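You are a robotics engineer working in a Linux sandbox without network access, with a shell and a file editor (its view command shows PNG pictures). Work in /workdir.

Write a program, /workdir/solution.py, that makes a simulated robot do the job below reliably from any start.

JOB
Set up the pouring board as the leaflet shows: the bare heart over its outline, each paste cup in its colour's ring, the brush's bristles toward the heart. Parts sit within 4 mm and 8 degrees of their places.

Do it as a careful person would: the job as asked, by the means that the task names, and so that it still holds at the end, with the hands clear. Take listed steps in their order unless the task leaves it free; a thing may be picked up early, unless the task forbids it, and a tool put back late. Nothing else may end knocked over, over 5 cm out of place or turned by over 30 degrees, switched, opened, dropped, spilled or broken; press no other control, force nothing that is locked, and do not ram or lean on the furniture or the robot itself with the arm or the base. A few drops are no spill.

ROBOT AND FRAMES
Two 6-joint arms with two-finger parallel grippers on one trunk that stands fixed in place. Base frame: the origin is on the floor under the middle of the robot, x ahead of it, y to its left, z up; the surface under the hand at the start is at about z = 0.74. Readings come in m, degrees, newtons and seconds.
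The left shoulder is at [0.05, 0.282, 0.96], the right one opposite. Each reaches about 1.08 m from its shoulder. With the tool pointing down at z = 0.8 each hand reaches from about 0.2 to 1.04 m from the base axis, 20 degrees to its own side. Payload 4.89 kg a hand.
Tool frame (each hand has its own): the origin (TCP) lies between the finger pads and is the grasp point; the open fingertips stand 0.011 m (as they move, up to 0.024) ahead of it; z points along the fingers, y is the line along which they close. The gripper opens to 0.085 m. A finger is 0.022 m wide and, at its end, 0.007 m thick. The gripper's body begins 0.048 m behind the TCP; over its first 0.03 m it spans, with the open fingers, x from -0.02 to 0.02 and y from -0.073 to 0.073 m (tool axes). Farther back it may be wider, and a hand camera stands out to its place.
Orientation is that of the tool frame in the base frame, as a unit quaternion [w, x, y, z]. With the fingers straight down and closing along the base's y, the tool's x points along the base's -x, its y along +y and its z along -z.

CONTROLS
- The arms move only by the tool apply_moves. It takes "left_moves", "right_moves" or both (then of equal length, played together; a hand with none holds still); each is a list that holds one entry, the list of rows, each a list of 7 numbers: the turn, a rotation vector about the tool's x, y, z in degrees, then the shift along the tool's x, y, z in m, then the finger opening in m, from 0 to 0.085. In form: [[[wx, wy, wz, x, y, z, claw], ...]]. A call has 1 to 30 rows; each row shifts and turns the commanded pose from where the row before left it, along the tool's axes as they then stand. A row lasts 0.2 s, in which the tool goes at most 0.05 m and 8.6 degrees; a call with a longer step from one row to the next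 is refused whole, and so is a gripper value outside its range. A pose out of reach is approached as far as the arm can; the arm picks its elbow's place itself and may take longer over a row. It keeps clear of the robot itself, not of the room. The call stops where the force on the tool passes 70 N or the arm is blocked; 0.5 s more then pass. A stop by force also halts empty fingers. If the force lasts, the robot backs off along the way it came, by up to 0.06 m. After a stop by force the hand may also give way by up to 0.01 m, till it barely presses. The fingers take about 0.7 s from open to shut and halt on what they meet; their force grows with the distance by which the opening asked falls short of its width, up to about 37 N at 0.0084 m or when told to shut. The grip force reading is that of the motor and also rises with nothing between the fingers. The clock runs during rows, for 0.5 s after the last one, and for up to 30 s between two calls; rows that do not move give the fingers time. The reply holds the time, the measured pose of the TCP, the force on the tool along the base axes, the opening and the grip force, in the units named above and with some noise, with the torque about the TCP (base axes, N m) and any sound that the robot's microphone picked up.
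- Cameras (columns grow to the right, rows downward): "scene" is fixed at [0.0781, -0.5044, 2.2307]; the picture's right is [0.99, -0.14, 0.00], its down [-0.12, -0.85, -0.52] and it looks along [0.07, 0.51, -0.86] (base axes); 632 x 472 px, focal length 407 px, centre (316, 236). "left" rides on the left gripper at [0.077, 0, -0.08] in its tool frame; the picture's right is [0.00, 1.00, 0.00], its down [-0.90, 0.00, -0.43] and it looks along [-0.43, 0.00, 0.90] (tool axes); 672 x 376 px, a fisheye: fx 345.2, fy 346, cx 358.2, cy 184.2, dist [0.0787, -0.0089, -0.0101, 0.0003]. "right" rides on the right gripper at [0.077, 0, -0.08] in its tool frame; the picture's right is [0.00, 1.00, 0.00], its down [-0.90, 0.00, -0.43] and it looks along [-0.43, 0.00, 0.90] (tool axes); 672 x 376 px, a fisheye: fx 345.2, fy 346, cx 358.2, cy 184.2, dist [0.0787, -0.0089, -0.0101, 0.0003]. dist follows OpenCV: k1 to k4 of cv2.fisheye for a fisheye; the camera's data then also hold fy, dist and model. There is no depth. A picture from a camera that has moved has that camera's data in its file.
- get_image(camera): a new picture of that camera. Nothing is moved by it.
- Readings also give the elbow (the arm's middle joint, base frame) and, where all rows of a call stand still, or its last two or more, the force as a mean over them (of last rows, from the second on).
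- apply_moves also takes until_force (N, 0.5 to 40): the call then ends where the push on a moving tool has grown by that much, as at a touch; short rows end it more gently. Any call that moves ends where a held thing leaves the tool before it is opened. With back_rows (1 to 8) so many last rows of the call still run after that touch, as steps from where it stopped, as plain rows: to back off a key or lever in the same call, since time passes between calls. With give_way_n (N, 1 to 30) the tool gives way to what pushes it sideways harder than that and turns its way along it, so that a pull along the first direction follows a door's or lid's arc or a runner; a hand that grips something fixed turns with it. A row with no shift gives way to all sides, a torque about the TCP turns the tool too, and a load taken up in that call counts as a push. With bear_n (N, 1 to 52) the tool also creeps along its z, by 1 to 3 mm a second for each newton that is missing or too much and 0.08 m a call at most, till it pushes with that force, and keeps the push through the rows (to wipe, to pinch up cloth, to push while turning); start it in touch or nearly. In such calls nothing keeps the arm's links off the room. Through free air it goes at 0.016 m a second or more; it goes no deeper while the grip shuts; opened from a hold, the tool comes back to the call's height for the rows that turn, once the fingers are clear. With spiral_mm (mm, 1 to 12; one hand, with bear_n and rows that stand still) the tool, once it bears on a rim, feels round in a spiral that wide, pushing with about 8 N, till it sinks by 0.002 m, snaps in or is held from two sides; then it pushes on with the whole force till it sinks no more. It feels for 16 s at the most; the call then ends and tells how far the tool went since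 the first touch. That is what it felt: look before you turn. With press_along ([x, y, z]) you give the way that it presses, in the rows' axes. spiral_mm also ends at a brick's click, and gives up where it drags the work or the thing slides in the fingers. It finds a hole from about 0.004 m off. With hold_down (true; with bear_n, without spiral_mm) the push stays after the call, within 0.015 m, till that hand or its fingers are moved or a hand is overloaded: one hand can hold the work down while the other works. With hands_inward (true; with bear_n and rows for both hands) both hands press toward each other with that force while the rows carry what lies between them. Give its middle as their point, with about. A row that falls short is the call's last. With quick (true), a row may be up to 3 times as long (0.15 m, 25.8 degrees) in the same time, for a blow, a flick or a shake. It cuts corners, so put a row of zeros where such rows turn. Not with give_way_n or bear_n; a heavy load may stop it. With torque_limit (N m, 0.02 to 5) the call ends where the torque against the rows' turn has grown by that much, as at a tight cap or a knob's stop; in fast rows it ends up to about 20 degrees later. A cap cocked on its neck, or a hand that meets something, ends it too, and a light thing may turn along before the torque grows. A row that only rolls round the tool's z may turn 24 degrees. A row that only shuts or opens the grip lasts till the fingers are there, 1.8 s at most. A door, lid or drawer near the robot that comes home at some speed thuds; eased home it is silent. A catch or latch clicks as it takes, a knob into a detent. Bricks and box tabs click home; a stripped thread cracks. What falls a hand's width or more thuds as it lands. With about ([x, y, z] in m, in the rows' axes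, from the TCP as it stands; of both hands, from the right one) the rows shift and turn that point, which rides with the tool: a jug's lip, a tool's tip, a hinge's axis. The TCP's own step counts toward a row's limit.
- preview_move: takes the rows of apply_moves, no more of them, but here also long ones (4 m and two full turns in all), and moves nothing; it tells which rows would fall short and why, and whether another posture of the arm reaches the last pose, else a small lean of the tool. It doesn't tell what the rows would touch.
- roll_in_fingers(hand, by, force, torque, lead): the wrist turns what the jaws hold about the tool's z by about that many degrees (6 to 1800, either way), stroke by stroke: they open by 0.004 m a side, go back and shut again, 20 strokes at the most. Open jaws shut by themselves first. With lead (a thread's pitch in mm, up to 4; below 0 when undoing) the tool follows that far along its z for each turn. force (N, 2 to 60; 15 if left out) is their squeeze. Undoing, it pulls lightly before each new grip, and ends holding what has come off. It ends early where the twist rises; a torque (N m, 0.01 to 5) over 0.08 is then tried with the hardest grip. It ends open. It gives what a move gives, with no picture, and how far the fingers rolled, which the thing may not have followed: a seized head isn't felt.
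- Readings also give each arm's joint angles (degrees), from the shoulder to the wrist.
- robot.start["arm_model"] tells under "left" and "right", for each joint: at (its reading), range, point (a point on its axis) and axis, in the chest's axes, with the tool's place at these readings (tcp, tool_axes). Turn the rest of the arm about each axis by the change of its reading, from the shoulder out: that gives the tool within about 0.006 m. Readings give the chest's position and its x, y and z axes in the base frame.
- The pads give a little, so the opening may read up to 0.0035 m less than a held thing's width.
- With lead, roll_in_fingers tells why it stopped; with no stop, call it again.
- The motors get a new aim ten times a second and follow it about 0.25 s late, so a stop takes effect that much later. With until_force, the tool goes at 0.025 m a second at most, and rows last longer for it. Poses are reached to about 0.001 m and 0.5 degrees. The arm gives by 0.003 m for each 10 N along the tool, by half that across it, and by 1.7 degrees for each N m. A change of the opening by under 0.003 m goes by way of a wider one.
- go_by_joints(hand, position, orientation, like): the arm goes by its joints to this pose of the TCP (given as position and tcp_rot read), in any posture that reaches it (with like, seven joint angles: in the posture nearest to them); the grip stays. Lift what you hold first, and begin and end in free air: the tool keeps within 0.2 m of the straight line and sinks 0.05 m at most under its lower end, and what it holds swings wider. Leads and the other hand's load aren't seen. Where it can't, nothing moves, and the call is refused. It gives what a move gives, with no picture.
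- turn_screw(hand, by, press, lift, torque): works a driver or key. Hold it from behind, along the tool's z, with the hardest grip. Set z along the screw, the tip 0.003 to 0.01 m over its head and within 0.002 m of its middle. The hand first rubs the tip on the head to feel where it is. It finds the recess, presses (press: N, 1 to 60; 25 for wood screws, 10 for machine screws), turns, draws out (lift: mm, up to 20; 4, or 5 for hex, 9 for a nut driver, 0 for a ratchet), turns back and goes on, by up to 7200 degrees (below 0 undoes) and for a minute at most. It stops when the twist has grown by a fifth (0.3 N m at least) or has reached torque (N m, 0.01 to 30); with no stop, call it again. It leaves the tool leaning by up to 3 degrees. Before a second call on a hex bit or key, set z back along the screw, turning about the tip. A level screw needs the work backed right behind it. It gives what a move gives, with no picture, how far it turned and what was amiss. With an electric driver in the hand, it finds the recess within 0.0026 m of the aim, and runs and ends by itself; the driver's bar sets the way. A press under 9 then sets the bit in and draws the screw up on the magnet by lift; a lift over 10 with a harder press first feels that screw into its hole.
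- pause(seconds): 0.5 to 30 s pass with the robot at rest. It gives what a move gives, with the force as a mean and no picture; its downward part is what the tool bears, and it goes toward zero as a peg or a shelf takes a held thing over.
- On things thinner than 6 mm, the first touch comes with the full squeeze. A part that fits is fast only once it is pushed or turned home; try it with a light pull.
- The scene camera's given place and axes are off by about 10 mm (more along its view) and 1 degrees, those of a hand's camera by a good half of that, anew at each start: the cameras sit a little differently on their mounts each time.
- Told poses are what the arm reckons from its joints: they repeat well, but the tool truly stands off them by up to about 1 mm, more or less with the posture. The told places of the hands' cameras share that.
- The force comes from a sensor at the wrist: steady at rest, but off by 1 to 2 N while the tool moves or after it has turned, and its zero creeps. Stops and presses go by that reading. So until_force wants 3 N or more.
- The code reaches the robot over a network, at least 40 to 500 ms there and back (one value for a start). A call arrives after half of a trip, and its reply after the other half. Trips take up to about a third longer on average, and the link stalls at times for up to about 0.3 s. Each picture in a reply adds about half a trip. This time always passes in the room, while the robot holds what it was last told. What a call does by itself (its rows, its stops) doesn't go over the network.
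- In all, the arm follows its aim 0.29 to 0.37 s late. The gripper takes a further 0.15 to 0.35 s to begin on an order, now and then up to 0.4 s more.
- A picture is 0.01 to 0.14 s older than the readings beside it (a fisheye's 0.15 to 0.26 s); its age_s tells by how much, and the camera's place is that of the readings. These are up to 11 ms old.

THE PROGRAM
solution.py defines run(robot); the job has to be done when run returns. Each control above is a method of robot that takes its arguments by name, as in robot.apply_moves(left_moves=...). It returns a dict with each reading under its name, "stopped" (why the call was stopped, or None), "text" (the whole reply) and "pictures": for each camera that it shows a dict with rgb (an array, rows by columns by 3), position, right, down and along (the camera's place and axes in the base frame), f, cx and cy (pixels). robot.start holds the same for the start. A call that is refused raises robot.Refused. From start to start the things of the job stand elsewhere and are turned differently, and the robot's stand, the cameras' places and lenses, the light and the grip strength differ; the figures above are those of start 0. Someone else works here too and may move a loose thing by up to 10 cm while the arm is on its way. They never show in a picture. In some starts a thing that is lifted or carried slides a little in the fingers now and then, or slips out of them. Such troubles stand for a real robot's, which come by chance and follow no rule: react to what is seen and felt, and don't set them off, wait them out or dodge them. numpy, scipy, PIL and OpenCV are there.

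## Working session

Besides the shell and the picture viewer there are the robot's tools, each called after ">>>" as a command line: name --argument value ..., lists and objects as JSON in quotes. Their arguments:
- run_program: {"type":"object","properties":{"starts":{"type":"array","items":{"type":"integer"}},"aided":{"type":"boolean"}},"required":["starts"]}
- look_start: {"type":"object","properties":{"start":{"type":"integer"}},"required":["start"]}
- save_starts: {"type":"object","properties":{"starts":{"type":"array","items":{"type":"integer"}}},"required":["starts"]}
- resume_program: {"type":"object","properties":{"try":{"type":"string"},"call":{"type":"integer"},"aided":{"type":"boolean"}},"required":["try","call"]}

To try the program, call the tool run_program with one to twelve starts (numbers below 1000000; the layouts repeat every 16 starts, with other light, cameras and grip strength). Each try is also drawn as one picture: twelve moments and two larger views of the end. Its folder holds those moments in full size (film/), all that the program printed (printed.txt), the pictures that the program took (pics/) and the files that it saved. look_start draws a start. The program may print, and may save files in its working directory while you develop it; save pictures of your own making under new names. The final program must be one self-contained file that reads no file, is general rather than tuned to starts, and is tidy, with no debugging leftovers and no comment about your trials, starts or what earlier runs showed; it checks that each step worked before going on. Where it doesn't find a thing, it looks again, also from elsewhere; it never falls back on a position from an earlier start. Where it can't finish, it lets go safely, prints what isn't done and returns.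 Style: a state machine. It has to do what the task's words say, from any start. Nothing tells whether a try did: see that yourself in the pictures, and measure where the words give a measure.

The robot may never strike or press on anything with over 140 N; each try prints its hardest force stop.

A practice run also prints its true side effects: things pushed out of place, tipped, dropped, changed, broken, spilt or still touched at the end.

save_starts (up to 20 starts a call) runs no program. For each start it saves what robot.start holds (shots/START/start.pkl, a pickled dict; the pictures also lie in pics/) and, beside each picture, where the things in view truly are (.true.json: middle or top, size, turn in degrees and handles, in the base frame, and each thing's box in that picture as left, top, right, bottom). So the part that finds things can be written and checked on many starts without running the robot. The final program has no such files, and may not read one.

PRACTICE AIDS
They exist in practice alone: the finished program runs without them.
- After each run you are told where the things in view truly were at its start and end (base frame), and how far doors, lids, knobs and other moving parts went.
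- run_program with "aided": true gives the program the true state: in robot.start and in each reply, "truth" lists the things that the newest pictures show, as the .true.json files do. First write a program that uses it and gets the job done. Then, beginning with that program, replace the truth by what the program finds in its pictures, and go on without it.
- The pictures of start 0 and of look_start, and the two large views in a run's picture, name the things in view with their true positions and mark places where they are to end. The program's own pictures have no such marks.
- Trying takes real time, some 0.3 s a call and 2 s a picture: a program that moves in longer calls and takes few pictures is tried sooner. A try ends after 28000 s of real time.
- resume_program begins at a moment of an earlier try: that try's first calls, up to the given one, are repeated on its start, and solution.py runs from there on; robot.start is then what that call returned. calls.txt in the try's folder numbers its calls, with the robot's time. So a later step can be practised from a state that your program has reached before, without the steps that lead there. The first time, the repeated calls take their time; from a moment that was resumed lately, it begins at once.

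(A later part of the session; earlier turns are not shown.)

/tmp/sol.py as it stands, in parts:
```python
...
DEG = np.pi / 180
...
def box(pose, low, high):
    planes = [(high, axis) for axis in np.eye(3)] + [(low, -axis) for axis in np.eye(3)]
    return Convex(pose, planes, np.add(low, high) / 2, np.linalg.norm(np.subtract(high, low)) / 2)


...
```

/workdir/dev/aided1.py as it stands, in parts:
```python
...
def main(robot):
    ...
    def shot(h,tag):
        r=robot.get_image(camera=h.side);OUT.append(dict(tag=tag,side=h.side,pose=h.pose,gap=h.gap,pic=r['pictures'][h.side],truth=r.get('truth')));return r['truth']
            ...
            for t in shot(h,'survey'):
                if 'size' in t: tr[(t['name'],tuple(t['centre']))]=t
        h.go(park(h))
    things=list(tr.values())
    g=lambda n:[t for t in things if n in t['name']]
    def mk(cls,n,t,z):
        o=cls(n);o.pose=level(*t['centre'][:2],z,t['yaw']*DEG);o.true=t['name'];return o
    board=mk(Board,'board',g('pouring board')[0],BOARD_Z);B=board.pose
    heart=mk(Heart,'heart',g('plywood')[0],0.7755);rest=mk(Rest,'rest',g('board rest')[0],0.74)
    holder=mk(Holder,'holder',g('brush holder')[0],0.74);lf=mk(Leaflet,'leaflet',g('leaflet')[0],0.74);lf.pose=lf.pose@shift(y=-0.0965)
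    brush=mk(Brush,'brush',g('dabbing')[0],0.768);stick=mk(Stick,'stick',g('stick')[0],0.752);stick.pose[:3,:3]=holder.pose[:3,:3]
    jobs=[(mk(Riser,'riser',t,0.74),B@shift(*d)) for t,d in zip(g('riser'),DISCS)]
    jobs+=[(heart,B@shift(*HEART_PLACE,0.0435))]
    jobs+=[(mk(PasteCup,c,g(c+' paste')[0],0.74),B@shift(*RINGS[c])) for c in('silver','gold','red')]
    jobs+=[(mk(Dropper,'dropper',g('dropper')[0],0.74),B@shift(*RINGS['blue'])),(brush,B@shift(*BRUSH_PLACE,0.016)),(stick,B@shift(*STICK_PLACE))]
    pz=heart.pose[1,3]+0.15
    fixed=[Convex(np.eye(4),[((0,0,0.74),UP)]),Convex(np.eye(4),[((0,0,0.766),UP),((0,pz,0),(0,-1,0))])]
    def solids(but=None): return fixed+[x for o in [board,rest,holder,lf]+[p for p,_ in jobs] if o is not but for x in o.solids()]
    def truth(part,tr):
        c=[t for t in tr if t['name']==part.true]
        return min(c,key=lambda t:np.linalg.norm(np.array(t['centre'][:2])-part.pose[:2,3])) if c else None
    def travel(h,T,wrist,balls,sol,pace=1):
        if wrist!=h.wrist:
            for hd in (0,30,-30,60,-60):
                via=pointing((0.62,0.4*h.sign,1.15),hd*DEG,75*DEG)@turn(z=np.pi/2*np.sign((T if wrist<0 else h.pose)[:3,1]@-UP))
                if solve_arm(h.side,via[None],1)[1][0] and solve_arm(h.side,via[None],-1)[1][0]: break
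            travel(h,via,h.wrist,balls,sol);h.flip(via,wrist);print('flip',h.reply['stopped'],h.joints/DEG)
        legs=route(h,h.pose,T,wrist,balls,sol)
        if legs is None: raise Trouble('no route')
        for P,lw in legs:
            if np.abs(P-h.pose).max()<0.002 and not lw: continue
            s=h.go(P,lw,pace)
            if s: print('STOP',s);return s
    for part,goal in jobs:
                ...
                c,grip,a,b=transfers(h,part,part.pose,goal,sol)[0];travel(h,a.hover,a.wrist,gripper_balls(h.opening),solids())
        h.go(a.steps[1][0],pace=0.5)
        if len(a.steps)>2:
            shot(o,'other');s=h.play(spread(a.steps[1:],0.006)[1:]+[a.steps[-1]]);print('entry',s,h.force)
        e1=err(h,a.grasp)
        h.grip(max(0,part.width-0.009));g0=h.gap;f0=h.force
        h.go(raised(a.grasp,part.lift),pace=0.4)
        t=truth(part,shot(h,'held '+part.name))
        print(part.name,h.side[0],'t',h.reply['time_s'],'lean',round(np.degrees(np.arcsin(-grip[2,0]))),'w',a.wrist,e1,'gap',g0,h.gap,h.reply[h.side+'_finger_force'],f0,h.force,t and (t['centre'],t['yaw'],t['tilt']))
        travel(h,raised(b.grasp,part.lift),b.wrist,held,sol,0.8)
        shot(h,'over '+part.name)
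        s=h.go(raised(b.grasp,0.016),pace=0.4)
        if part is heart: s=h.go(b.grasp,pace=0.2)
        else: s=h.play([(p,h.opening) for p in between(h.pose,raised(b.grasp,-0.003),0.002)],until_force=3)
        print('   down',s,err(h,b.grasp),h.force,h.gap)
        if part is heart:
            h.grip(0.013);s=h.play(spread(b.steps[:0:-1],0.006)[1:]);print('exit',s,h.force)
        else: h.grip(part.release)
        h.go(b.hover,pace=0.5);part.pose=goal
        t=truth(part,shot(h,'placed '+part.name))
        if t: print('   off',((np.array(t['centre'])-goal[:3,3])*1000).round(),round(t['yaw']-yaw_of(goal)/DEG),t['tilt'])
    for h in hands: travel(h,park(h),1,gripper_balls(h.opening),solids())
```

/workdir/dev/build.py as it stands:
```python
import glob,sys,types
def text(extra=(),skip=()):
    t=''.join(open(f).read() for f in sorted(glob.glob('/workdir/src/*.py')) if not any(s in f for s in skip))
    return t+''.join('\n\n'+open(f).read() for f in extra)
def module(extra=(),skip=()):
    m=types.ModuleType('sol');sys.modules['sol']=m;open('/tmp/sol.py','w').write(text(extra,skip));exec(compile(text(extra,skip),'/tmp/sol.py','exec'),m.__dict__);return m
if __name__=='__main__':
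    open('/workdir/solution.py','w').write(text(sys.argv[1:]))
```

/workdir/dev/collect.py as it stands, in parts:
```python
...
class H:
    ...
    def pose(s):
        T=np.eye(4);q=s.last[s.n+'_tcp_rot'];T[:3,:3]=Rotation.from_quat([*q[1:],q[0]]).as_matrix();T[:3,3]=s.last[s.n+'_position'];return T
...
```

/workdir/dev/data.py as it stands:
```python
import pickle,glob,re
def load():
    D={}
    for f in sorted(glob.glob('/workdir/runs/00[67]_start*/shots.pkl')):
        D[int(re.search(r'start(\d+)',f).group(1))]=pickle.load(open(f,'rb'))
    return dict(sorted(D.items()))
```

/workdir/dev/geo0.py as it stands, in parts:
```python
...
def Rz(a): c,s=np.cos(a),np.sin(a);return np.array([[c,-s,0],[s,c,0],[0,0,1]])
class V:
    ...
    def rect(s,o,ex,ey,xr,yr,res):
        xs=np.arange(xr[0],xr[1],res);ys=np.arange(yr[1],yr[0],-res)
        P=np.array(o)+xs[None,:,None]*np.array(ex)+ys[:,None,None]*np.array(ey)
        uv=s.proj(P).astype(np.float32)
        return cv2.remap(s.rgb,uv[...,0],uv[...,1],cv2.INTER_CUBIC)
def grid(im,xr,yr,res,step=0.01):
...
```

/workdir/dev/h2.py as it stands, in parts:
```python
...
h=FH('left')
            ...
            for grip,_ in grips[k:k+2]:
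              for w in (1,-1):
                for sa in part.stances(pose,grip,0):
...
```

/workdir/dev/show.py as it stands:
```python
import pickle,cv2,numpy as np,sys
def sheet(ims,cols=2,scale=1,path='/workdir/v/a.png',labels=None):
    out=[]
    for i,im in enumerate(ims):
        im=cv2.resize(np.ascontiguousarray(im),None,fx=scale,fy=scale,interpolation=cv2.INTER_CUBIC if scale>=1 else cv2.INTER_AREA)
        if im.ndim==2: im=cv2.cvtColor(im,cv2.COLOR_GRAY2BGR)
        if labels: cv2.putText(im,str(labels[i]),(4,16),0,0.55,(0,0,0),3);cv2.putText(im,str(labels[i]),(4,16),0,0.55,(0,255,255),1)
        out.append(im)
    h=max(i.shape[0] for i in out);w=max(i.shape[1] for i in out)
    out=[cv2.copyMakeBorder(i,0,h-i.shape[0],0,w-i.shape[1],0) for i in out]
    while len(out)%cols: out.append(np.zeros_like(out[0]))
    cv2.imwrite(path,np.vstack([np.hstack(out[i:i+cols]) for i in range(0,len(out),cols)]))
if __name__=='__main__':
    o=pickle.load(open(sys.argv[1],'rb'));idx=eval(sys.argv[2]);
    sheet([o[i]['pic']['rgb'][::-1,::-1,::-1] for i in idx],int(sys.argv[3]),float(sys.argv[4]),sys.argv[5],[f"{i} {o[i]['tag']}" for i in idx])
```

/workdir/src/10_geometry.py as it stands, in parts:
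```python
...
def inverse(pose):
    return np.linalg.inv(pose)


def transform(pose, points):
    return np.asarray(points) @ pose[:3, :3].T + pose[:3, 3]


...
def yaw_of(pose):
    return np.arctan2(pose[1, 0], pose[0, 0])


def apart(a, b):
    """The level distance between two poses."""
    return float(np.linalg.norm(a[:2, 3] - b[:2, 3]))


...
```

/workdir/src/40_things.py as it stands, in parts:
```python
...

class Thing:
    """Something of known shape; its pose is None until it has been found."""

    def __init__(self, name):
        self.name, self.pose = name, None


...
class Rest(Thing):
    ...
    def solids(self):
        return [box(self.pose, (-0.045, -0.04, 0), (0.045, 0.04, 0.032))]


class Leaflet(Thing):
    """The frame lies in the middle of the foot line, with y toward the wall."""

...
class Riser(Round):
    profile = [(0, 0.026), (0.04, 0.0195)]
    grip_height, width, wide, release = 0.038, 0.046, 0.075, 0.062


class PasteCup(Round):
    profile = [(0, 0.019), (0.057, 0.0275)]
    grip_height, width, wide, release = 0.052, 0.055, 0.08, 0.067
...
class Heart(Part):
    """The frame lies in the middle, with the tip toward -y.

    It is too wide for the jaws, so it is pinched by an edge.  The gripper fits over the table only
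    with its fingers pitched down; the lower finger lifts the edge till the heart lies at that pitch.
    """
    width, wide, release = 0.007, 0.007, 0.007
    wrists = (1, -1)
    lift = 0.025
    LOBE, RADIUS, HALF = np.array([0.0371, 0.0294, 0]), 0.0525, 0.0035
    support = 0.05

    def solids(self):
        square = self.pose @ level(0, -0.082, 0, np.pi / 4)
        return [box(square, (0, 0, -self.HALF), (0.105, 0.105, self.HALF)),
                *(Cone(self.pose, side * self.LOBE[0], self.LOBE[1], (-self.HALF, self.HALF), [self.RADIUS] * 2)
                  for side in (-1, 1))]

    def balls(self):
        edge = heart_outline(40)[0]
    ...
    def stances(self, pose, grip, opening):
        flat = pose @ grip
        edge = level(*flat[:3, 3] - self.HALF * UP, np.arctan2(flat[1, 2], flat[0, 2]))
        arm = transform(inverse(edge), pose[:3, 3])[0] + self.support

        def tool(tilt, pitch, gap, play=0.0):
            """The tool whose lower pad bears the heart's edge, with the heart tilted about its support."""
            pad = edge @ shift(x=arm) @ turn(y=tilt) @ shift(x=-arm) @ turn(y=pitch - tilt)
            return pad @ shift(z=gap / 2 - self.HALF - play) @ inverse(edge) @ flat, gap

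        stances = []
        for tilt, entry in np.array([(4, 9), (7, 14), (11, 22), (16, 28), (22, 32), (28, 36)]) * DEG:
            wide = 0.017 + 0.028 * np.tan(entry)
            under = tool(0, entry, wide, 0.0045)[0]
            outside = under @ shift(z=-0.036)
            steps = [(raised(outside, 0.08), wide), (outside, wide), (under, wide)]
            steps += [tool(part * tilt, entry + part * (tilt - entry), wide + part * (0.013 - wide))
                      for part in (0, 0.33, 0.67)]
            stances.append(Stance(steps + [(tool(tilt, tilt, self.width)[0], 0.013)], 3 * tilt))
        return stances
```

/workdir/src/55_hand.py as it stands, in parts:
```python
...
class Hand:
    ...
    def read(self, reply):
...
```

View /workdir/v/a.png

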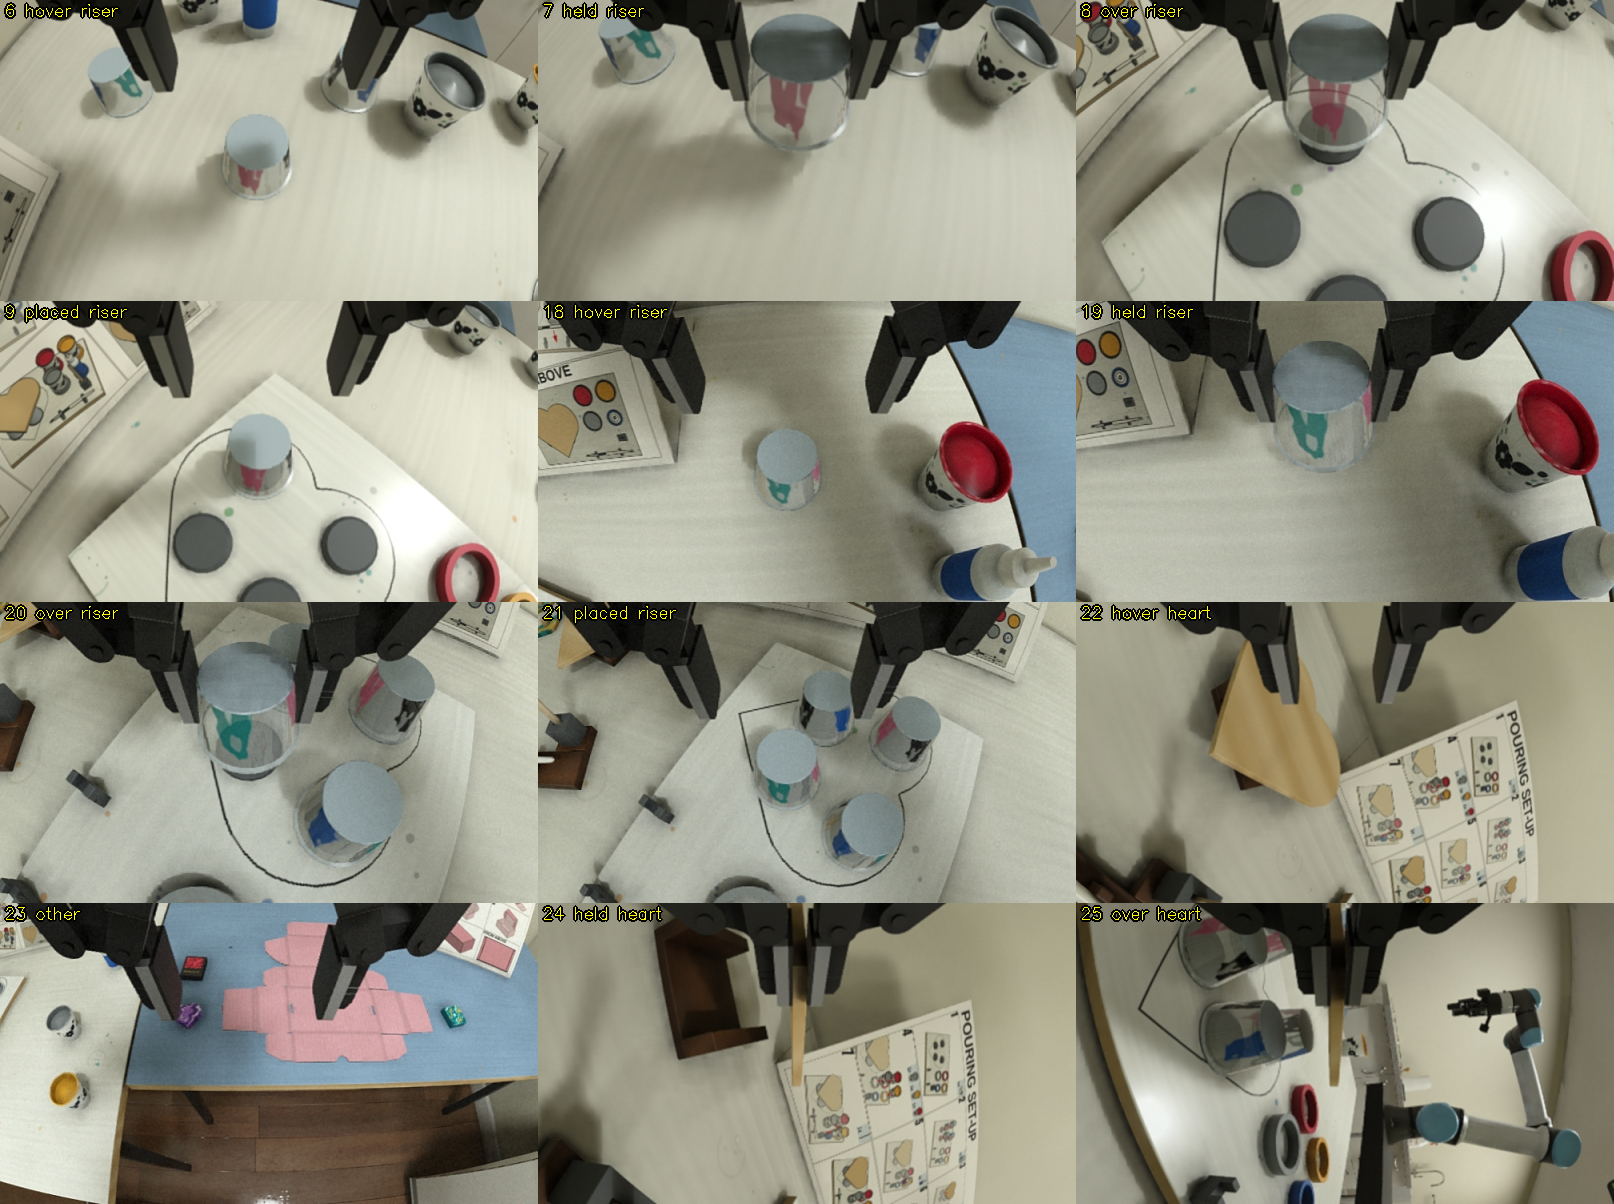

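View /workdir/v/b.png

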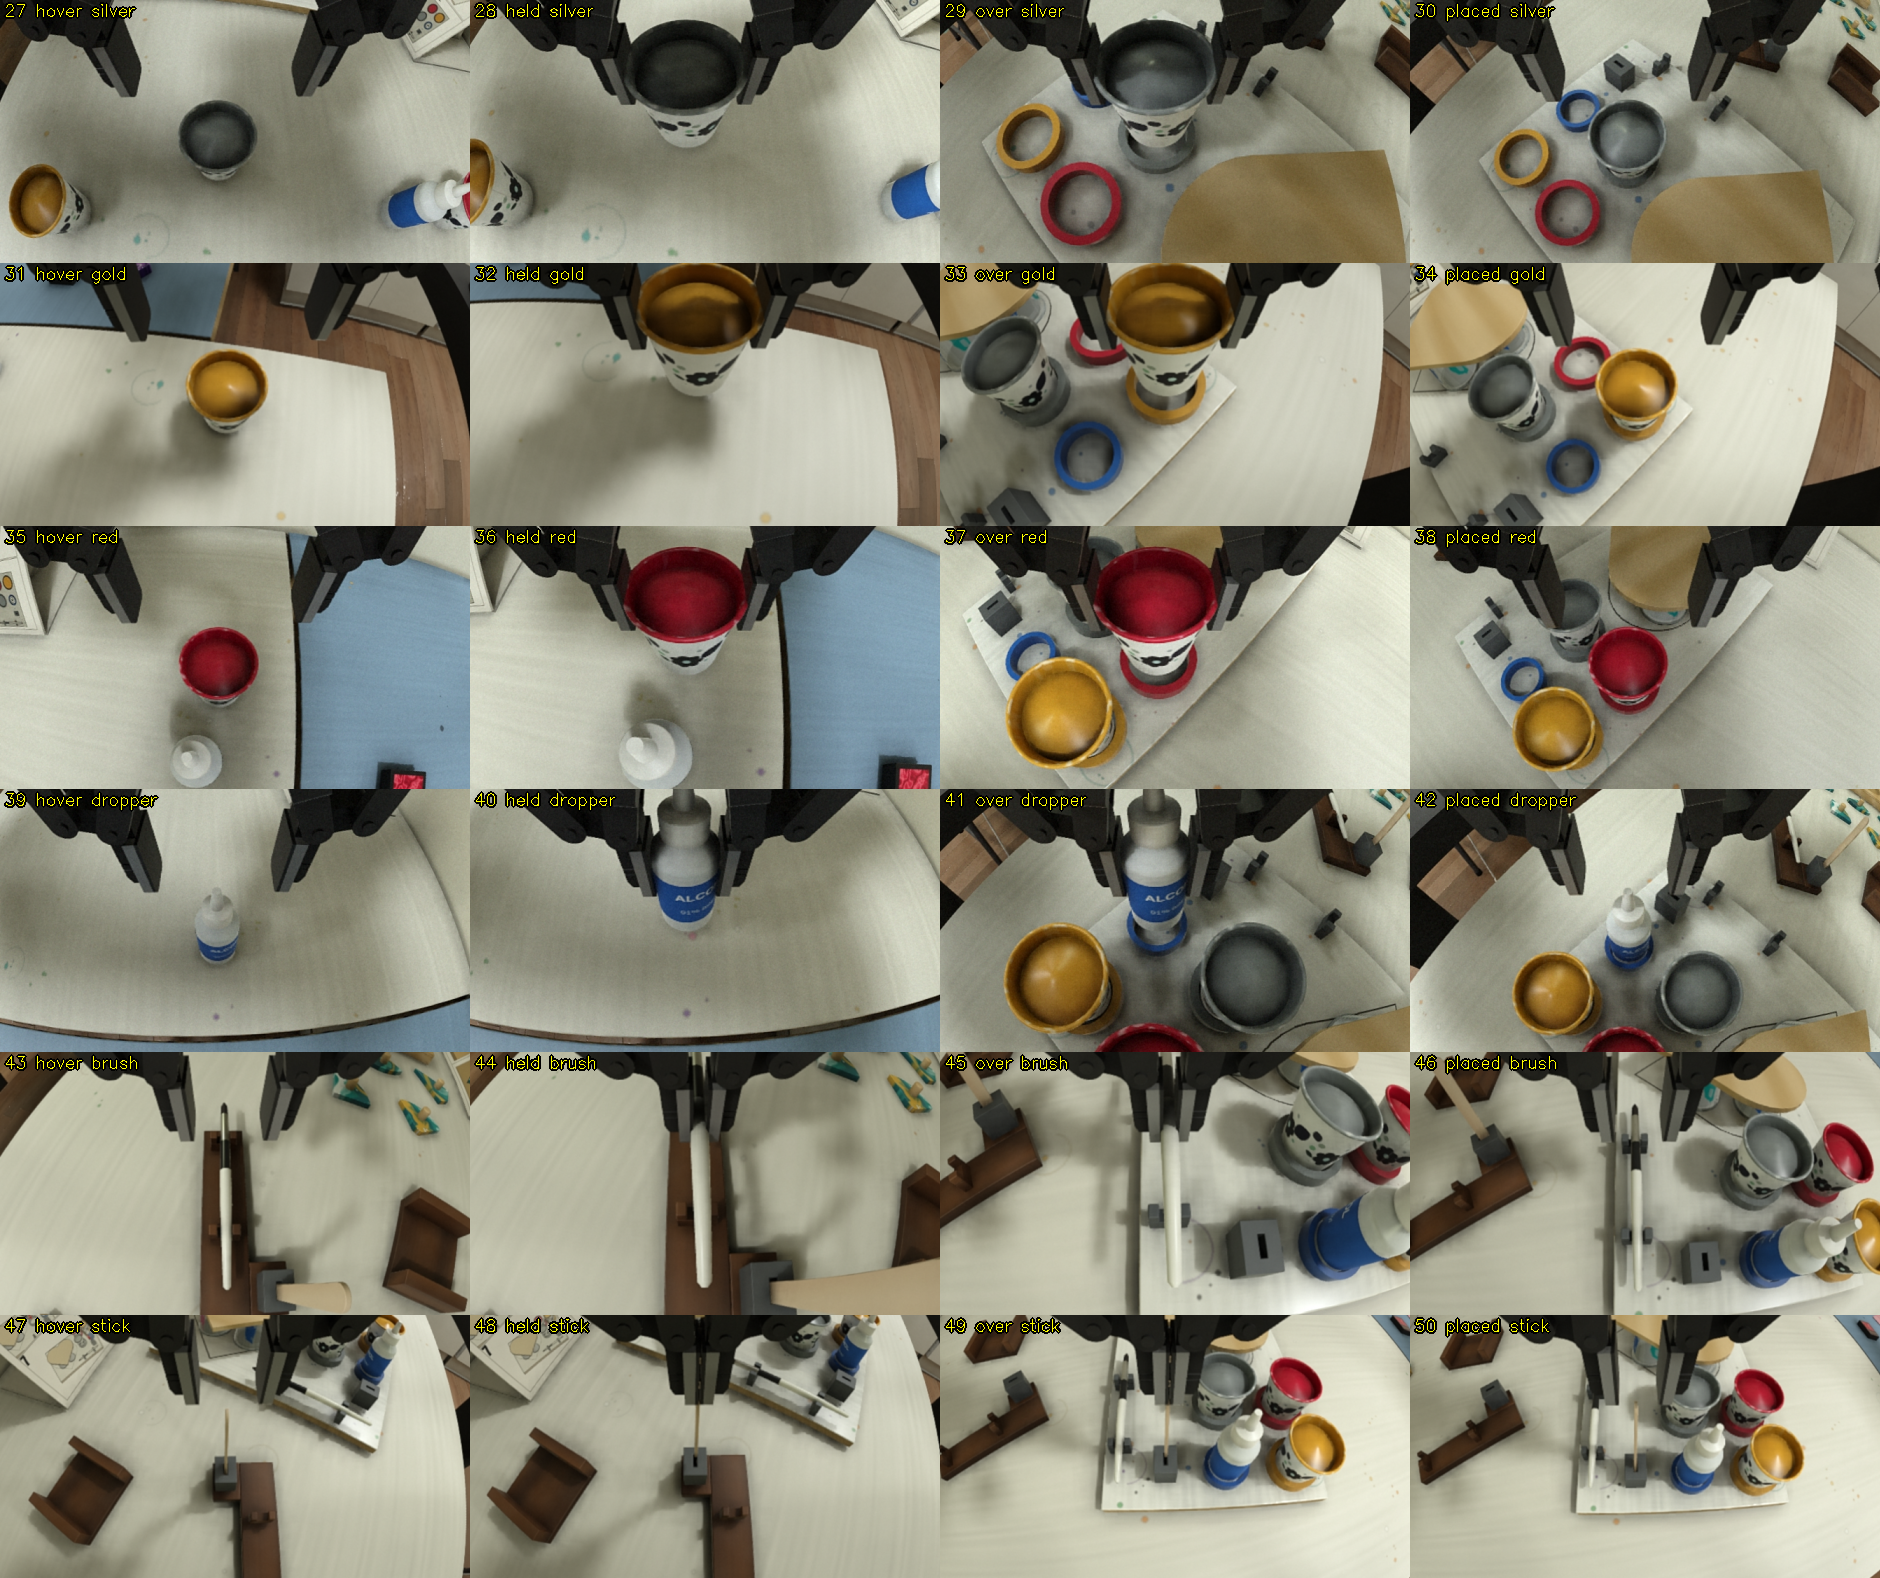

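```bash
cd /workdir/dev && cat > r1.py <<'E'
from geo0 import *
from show import sheet
from data import load
o=pickle.load(open('../runs/008_start0/shots.pkl','rb'));M={'left':np.zeros(7),'right':np.zeros(7)}
t=[t for t in o[47]['truth'] if t['name']=='board rest'][0];print(t)
for s,d in load().items():
    r=[t for t in d['things'] if t['name']=='board rest'][0];h=[t for t in d['things'] if 'plywood' in t['name']][0]
    print(s,((np.array(r['centre'])-h['centre'])@Rz(np.radians(h['yaw']))*1000).round(),r['yaw']-h['yaw'],h['centre'][2],r['size'],end=' | ')
ims=[]
for i in (43,47,24):
  v=V(o[i]['pic'],'left',M);R=Rz(np.radians(t['yaw']))
  ims.append(grid(v.rect([*t['centre'][:2],0.772],R[:,0],R[:,1],(-.08,.08),(-.08,.08),0.0004),(-.08,.08),(-.08,.08),0.0004))
sheet(ims,3)
E
python r1.py; cd ..; sed -i 's/    wrists = (1, -1)/    wrists = (1,)/; s/(22, 32), (28, 36)\]/(22, 32), (28, 36), (34, 38), (40, 42)]/' src/40_things.py; cd dev; sed -i 's/for w in (1,-1)/for w in (1,)/' h2.py; python h2.py; python plan0.py | grep -io "^[0-9]*\|hea[^k]*" | paste -s
```

```text
{'name': 'board rest', 'centre': [0.774, 0.492, 0.756], 'size': [0.09, 0.08, 0.032], 'yaw': -98.0, 'tilt': 0, 'foot_top_z': [0.74, 0.772]}
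0 [  0.   5. -19.] -8.0 0.775 [0.09, 0.08, 0.032] | 1 [ -1.   6. -19.] -8.0 0.775 [0.09, 0.08, 0.032] | 3 [ -1.   5. -19.] -8.0 0.775 [0.09, 0.08, 0.032] | 4 [ -0.   5. -19.] -8.0 0.775 [0.09, 0.08, 0.032] | 5 [  0.   5. -19.] -8.0 0.775 [0.09, 0.08, 0.032] | 6 [ -1.   5. -19.] -8.0 0.775 [0.09, 0.08, 0.032] | 7 [  0.   5. -19.] -8.0 0.775 [0.09, 0.08, 0.032] | 8 [ -0.   5. -19.] -8.0 0.775 [0.09, 0.08, 0.032] | 9 [ -0.   5. -19.] -8.0 0.775 [0.09, 0.08, 0.032] | 10 [  1.   5. -19.] -8.0 0.775 [0.09, 0.08, 0.032] | 11 [ -0.   5. -19.] -8.0 0.775 [0.09, 0.08, 0.032] | 12 [  1.   6. -19.] -8.0 0.775 [0.09, 0.08, 0.032] | 14 [  1.   5. -19.] -8.0 0.775 [0.09, 0.08, 0.032] | 15 [  1.   5. -19.] -8.0 0.775 [0.09, 0.08, 0.032] |  0 take   8S -12S  -2S   9T  10T  10T   0P   0P   0P   5P   8P   7R  10T  10T  10T  10T  -2S  -4S  -8S -24S -34S
 0 leav   6r  14r  14r  14r  11r   7r   x    x    x    x    x    x   18B  18B  18B  18B  18B  16r  14S  12S  13S
 1 take -31S -20S   0r  -1r   4r   9T   0P   0P   0P   5P   8P   6R  10T  10T  10T  10T   9T   9T   9T  10T   9T
 1 leav   6r  14r  14r  14r  11r   x    7r  11r  14r  15r  14r   6r -18S -17S -12S  -7S  -5S  -3S   8S  18B  18B
 3 take   8S -14S  -3S   9T  10T  10T   0P   0P   0P   5P   8P   7R   2H   2H   2H   2H   2H   2H  -2S  -7S -15S
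 3 leav   x    x    x    x    x    x    7r  11r  14r  15r  14r   6r  18B  18B  18B  11S   9S   1S  -4S  -0S   5S
 4 take  -4S   5r  -9r  -5r   5B   x    0P   0P   0P   7P   8P   7R  10T  10T   9T   9T   2S   1S   0S  -8S -14S
 4 leav   6r  14r  14r   x    x    x    7r  11r  14r  15r  12r   1S  11c   3c   1c   1c   3c  10c  18B  18B  18B
 5 take   5B  -1S  -0r -13r -13r   5B   0P   0P   0P   5P   8P   8R   5H   2H   2H   2H  -4H  -4S  -6S -10H -19H
 5 leav   6r  14r  14r  14r  11r   7r   7r  11r  14r  -3S  -4S -17S  15S  16r   x   16r  17B  18B  18B  18B  18B
 6 take -21S   0r   2r -13r -13r   5B   0P   0P   0P   5P   8P   6R  10T  10T  10T   7S   7S  -9S -15S -10S  -1S
 6 leav   6r  14r  14r  14r  11r   x    7r  11r  14r  15r  10S   5S  16r  18B  18B  18B  18B  18B  18B  18B  18B
 7 take   0S   9T   9T   9T  10T   x    x    0P   0P   6P   8P   8R  10T  10T  10T  10T  10T  -0S  -9S -24S -23S
 7 leav   x    x    x    x    x    x    7r  11r  14r  15r  14r   6r  18B  18B  18B  17r   x    x    x    x    x 
 8 take  -9S   8r   0r   6r   9T   9T   0P   0P   0P   6P   8P   7R  10T  10T  10T  10T   9T   9T   9T -10S -24S
 8 leav   6r  14r  14r  14r  11r   7r   7r  11r  14r  15r  14r   6r -17S  -8S  -4S   7S   5S  18B  18B  18B  18B
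 9 take  -2S  -1r  -1r   8r   8B   x    0P   0P   0P   8P   9P   7R  10T  10T  10T   9T   9T   9T   9T -12S -25S
 9 leav   6r  14r  14r  14r  11r   x    7r  11r  14r  15r  14r   6r  -0S  -5S -12S  -5S   8S   4S  18B  14S   4S
10 take   4S  10T  10T   9L   x    x    0P   0P   3P   8P   9T   8R   9T  -2S   2S -15S -22S -15S -13S  -3S  -5S
10 leav   6r  14r  14r  14r  11r   x    7r  11r   2S   1S -17S  -5S  18B  18B  18B  18B  18B  18B  18B  18B  18B
11 take -14S   3S   4r   5B   5B   x    0P   0P   0P   7P   8P   7R   9T   9T   8H  -2S  -3S  -9S -23S -29T -38S
11 leav   6r  14r  14r  14r  11r   7r   x    x    x    x    x    x   18B  18B  18r  18r  18B   5R   3S   3S  -5S
12 take -14S   4S  10T  10T  10T   9T   x    0P   1P   5P   8P   8R  10T  10T  10T  10T  10T   2S  -7S -23S -19S
12 leav   6r  14r  14r  14r  11r   7r   7r  11r  14r  15r  14r   6r  18B  18B  18B  18B  18B  18B  18r  17r  16r
14 take -10S  10T   9T   9T   9T   9T   0P   0P   0P   6P   8P   8R  10T  10T   4S   6S  -9S -15S -15S -10S  -0S
14 leav   6r  14r  14r  14r  11r   7r   x   11r  14r  15r  14r   6r  18B  18B  18B  18B  18B  18B  18r  18B  18r
15 take -21S   2S  -8r  -6r   x    x    0P   0P   0P   7P   8P   8R  10T  10T  10T   9T   9T   9T  10H   4S -15S
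15 leav   6r  14r  14r  14r   x    x    7r  11r  14r  15r  14r   6r  -8S -17S -17S  -5S   4S   1S  15S  18B  16S
         -45  -34  -23  -12   -1   10  170 -179 -168 -157 -146 -135 -130 -120 -110 -100  -90  -80  -70  -60  -50
0	HEART:l3.1 w1 n-130 p32,28 	1	HEART:l3.6 w1 n-60 p36,32 	3	HEART:l4.7 w1 n-146 p42,32 	4	HEART:l4.1 w1 n-157 p42,28 	5	HEART:l6.2 w1 n10 p42,36 	6	HEART:l3.4 w1 n-120 p32,32 	7	HEART:l3.4 w1 n-120 p32,22 	8	HEART:l4.3 w1 n-1 p38,32 	9	HEART:l4.1 w1 n-70 p42,32 	10	HEART:l4.6 w1 n-12 p36,36 	11	HEART:l3.7 w1 n-110 p36,28 	12	HEART:l3.0 w1 n-100 p32,22 	14	HEART:l4.1 w1 n-120 p36,28 	15	HEART:l3.4 w1 n-70 p36,32 
```

View /workdir/v/a.png

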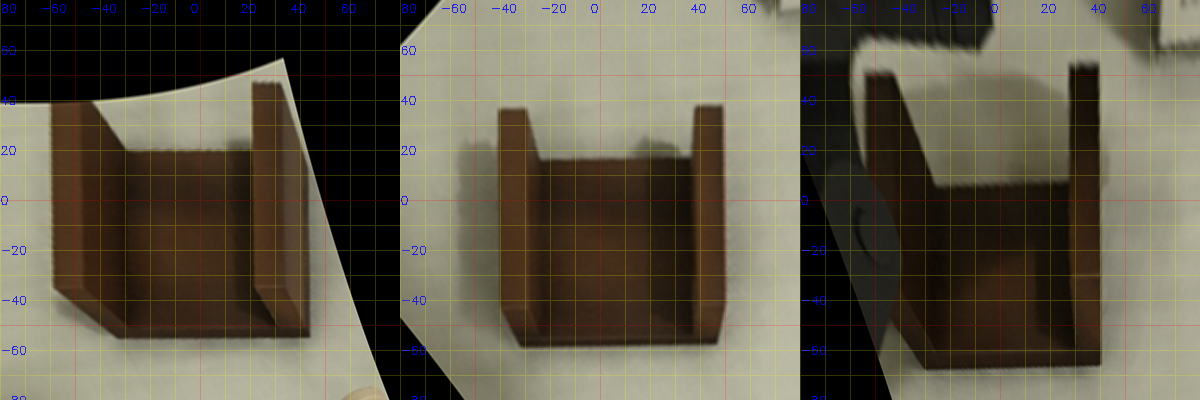

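```bash
cd /workdir && python - <<'E'
p='src/40_things.py';t=open(p).read()
t=t.replace('''        return [box(self.pose, (-0.045, -0.04, 0), (0.045, 0.04, 0.032))]
''','''        return [box(self.pose, (-0.045, -0.04, 0), (0.045, 0.04, 0.032))]

    def top(self):
        return transform(self.pose, list(product((-0.045, 0.045), (-0.04, 0.04), [0.032])))
''')
t=t.replace('''0.038, 0.046, 0.075, 0.062
''','''0.038, 0.046, 0.075, 0.062

    def top(self):
        return transform(self.pose, circle(0, 0, *self.profile[-1])[0])
''')
t=t.replace("    support = 0.05\n","""
    def __init__(self, name, bearers):
        super().__init__(name)
        self.bearers = bearers
""").replace("    wrists = (1,)\n    lift = 0.025","    lift = 0.025")
t=t.replace("""        arm = transform(inverse(edge), pose[:3, 3])[0] + self.support
""","""        tops = np.vstack([thing.top() for thing in self.bearers if apart(thing.pose, pose) < 0.1])
        arm = transform(inverse(edge), tops)[:, 0].max()
""")
t=t.replace("""        for tilt, entry in np.array([(4, 9), (7, 14), (11, 22), (16, 28), (22, 32), (28, 36), (34, 38), (40, 42)]) * DEG:
""","""        for tilt, entry in self.PITCHES:
""").replace("0.013)], 3 * tilt))","0.013)], 2 * tilt + entry))")
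t=t.replace("    LOBE, RADIUS","""    PITCHES = [(tilt * DEG, entry * DEG) for entry in (16, 24, 30, 36, 42)
               for tilt in (10, 16, 22, 28, 34) if entry - 21 < tilt < entry]
    LOBE, RADIUS""")
t=t.replace('''class Thing:''','''def circle(x, y, z, radius, count=36):
    """Points on a level circle and their outward normals."""
    angles = np.arange(count) * 2 * np.pi / count
    normals = np.c_[np.cos(angles), np.sin(angles), np.zeros(count)]
    return (x, y, z) + radius * normals, normals


class Thing:''')
open(p,'w').write(t)
p='dev/aided1.py';t=open(p).read()
t=t.replace("heart=mk(Heart,","heart=mk(lambda n:Heart(n,[]),").replace("    jobs+=[(heart","    heart.bearers=[rest]+[p for p,_ in jobs];jobs+=[(heart")
t=t.replace("""        print(part.name,h.side[0]""","""        if part is heart and t:
            X=h.pose@inverse(grip);d=np.array(t['centre'])-X[:3,3];print('inhand',(d@X[:3,:3]*1000).round(1),round(t['yaw']-yaw_of(X)/DEG,1),t['tilt'],round(np.arccos(X[2,2])/DEG,1),'pitches',[round(np.arcsin(-P[2,2])/DEG) for P in (a.hover,a.grasp,b.grasp,b.hover)])
        print(part.name,h.side[0]""")
t=t.replace("print('   down',s,","print('   down',s and s[:17],")
t=t.replace("        shot(h,'over '+part.name)\n","""        t=truth(part,shot(h,'over '+part.name))
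        if t and part is heart:
            X=h.pose@inverse(grip);d=np.array(t['centre'])-X[:3,3];print('inhand',(d@X[:3,:3]*1000).round(1),round(t['yaw']-yaw_of(X)/DEG,1),t['tilt'],round(np.arccos(X[2,2])/DEG,1))
""")
t=t.replace("if s: print('STOP',s);return s","if s: print('STOP',s,h.pose[:3,3],h.gap,h.reply['text'][-200:]);return s")
open(p,'w').write(t)
p='dev/plan0.py';t=open(p).read()
t=t.replace("heart=mk(Heart,","heart=mk(lambda n:Heart(n,[]),").replace("    jobs+=[(heart","    heart.bearers=[rest]+[p for p,_ in jobs];jobs+=[(heart")
open(p,'w').write(t)
E
python dev/build.py dev/aided1.py; cd dev;  python plan0.py | grep -io "^[0-9]*\|hea[^k]*" | paste -s
```

```text
0	HEART:l3.3 w1 n-120 p30,24 	1	HEART:l3.4 w1 n-60 p36,30 	3	HEART:l4.0 w1 n-146 p42,30 	4	HEART:l3.7 w1 n-157 p42,24 	5	HEART:l5.3 w1 n10 p42,42 	6	HEART:l3.2 w1 n-120 p30,30 	7	HEART:l3.7 w1 n-120 p30,24 	8	HEART:l4.2 w1 n-1 p42,42 	9	HEART:l3.6 w1 n-146 p42,24 	10	HEART:l4.3 w1 n-12 p42,36 	11	HEART:l3.7 w1 n-110 p36,30 	12	HEART:l3.4 w1 n-120 p30,24 	14	HEART:l3.9 w1 n-1 p42,36 	15	HEART:l3.4 w1 n-70 p36,30 
```

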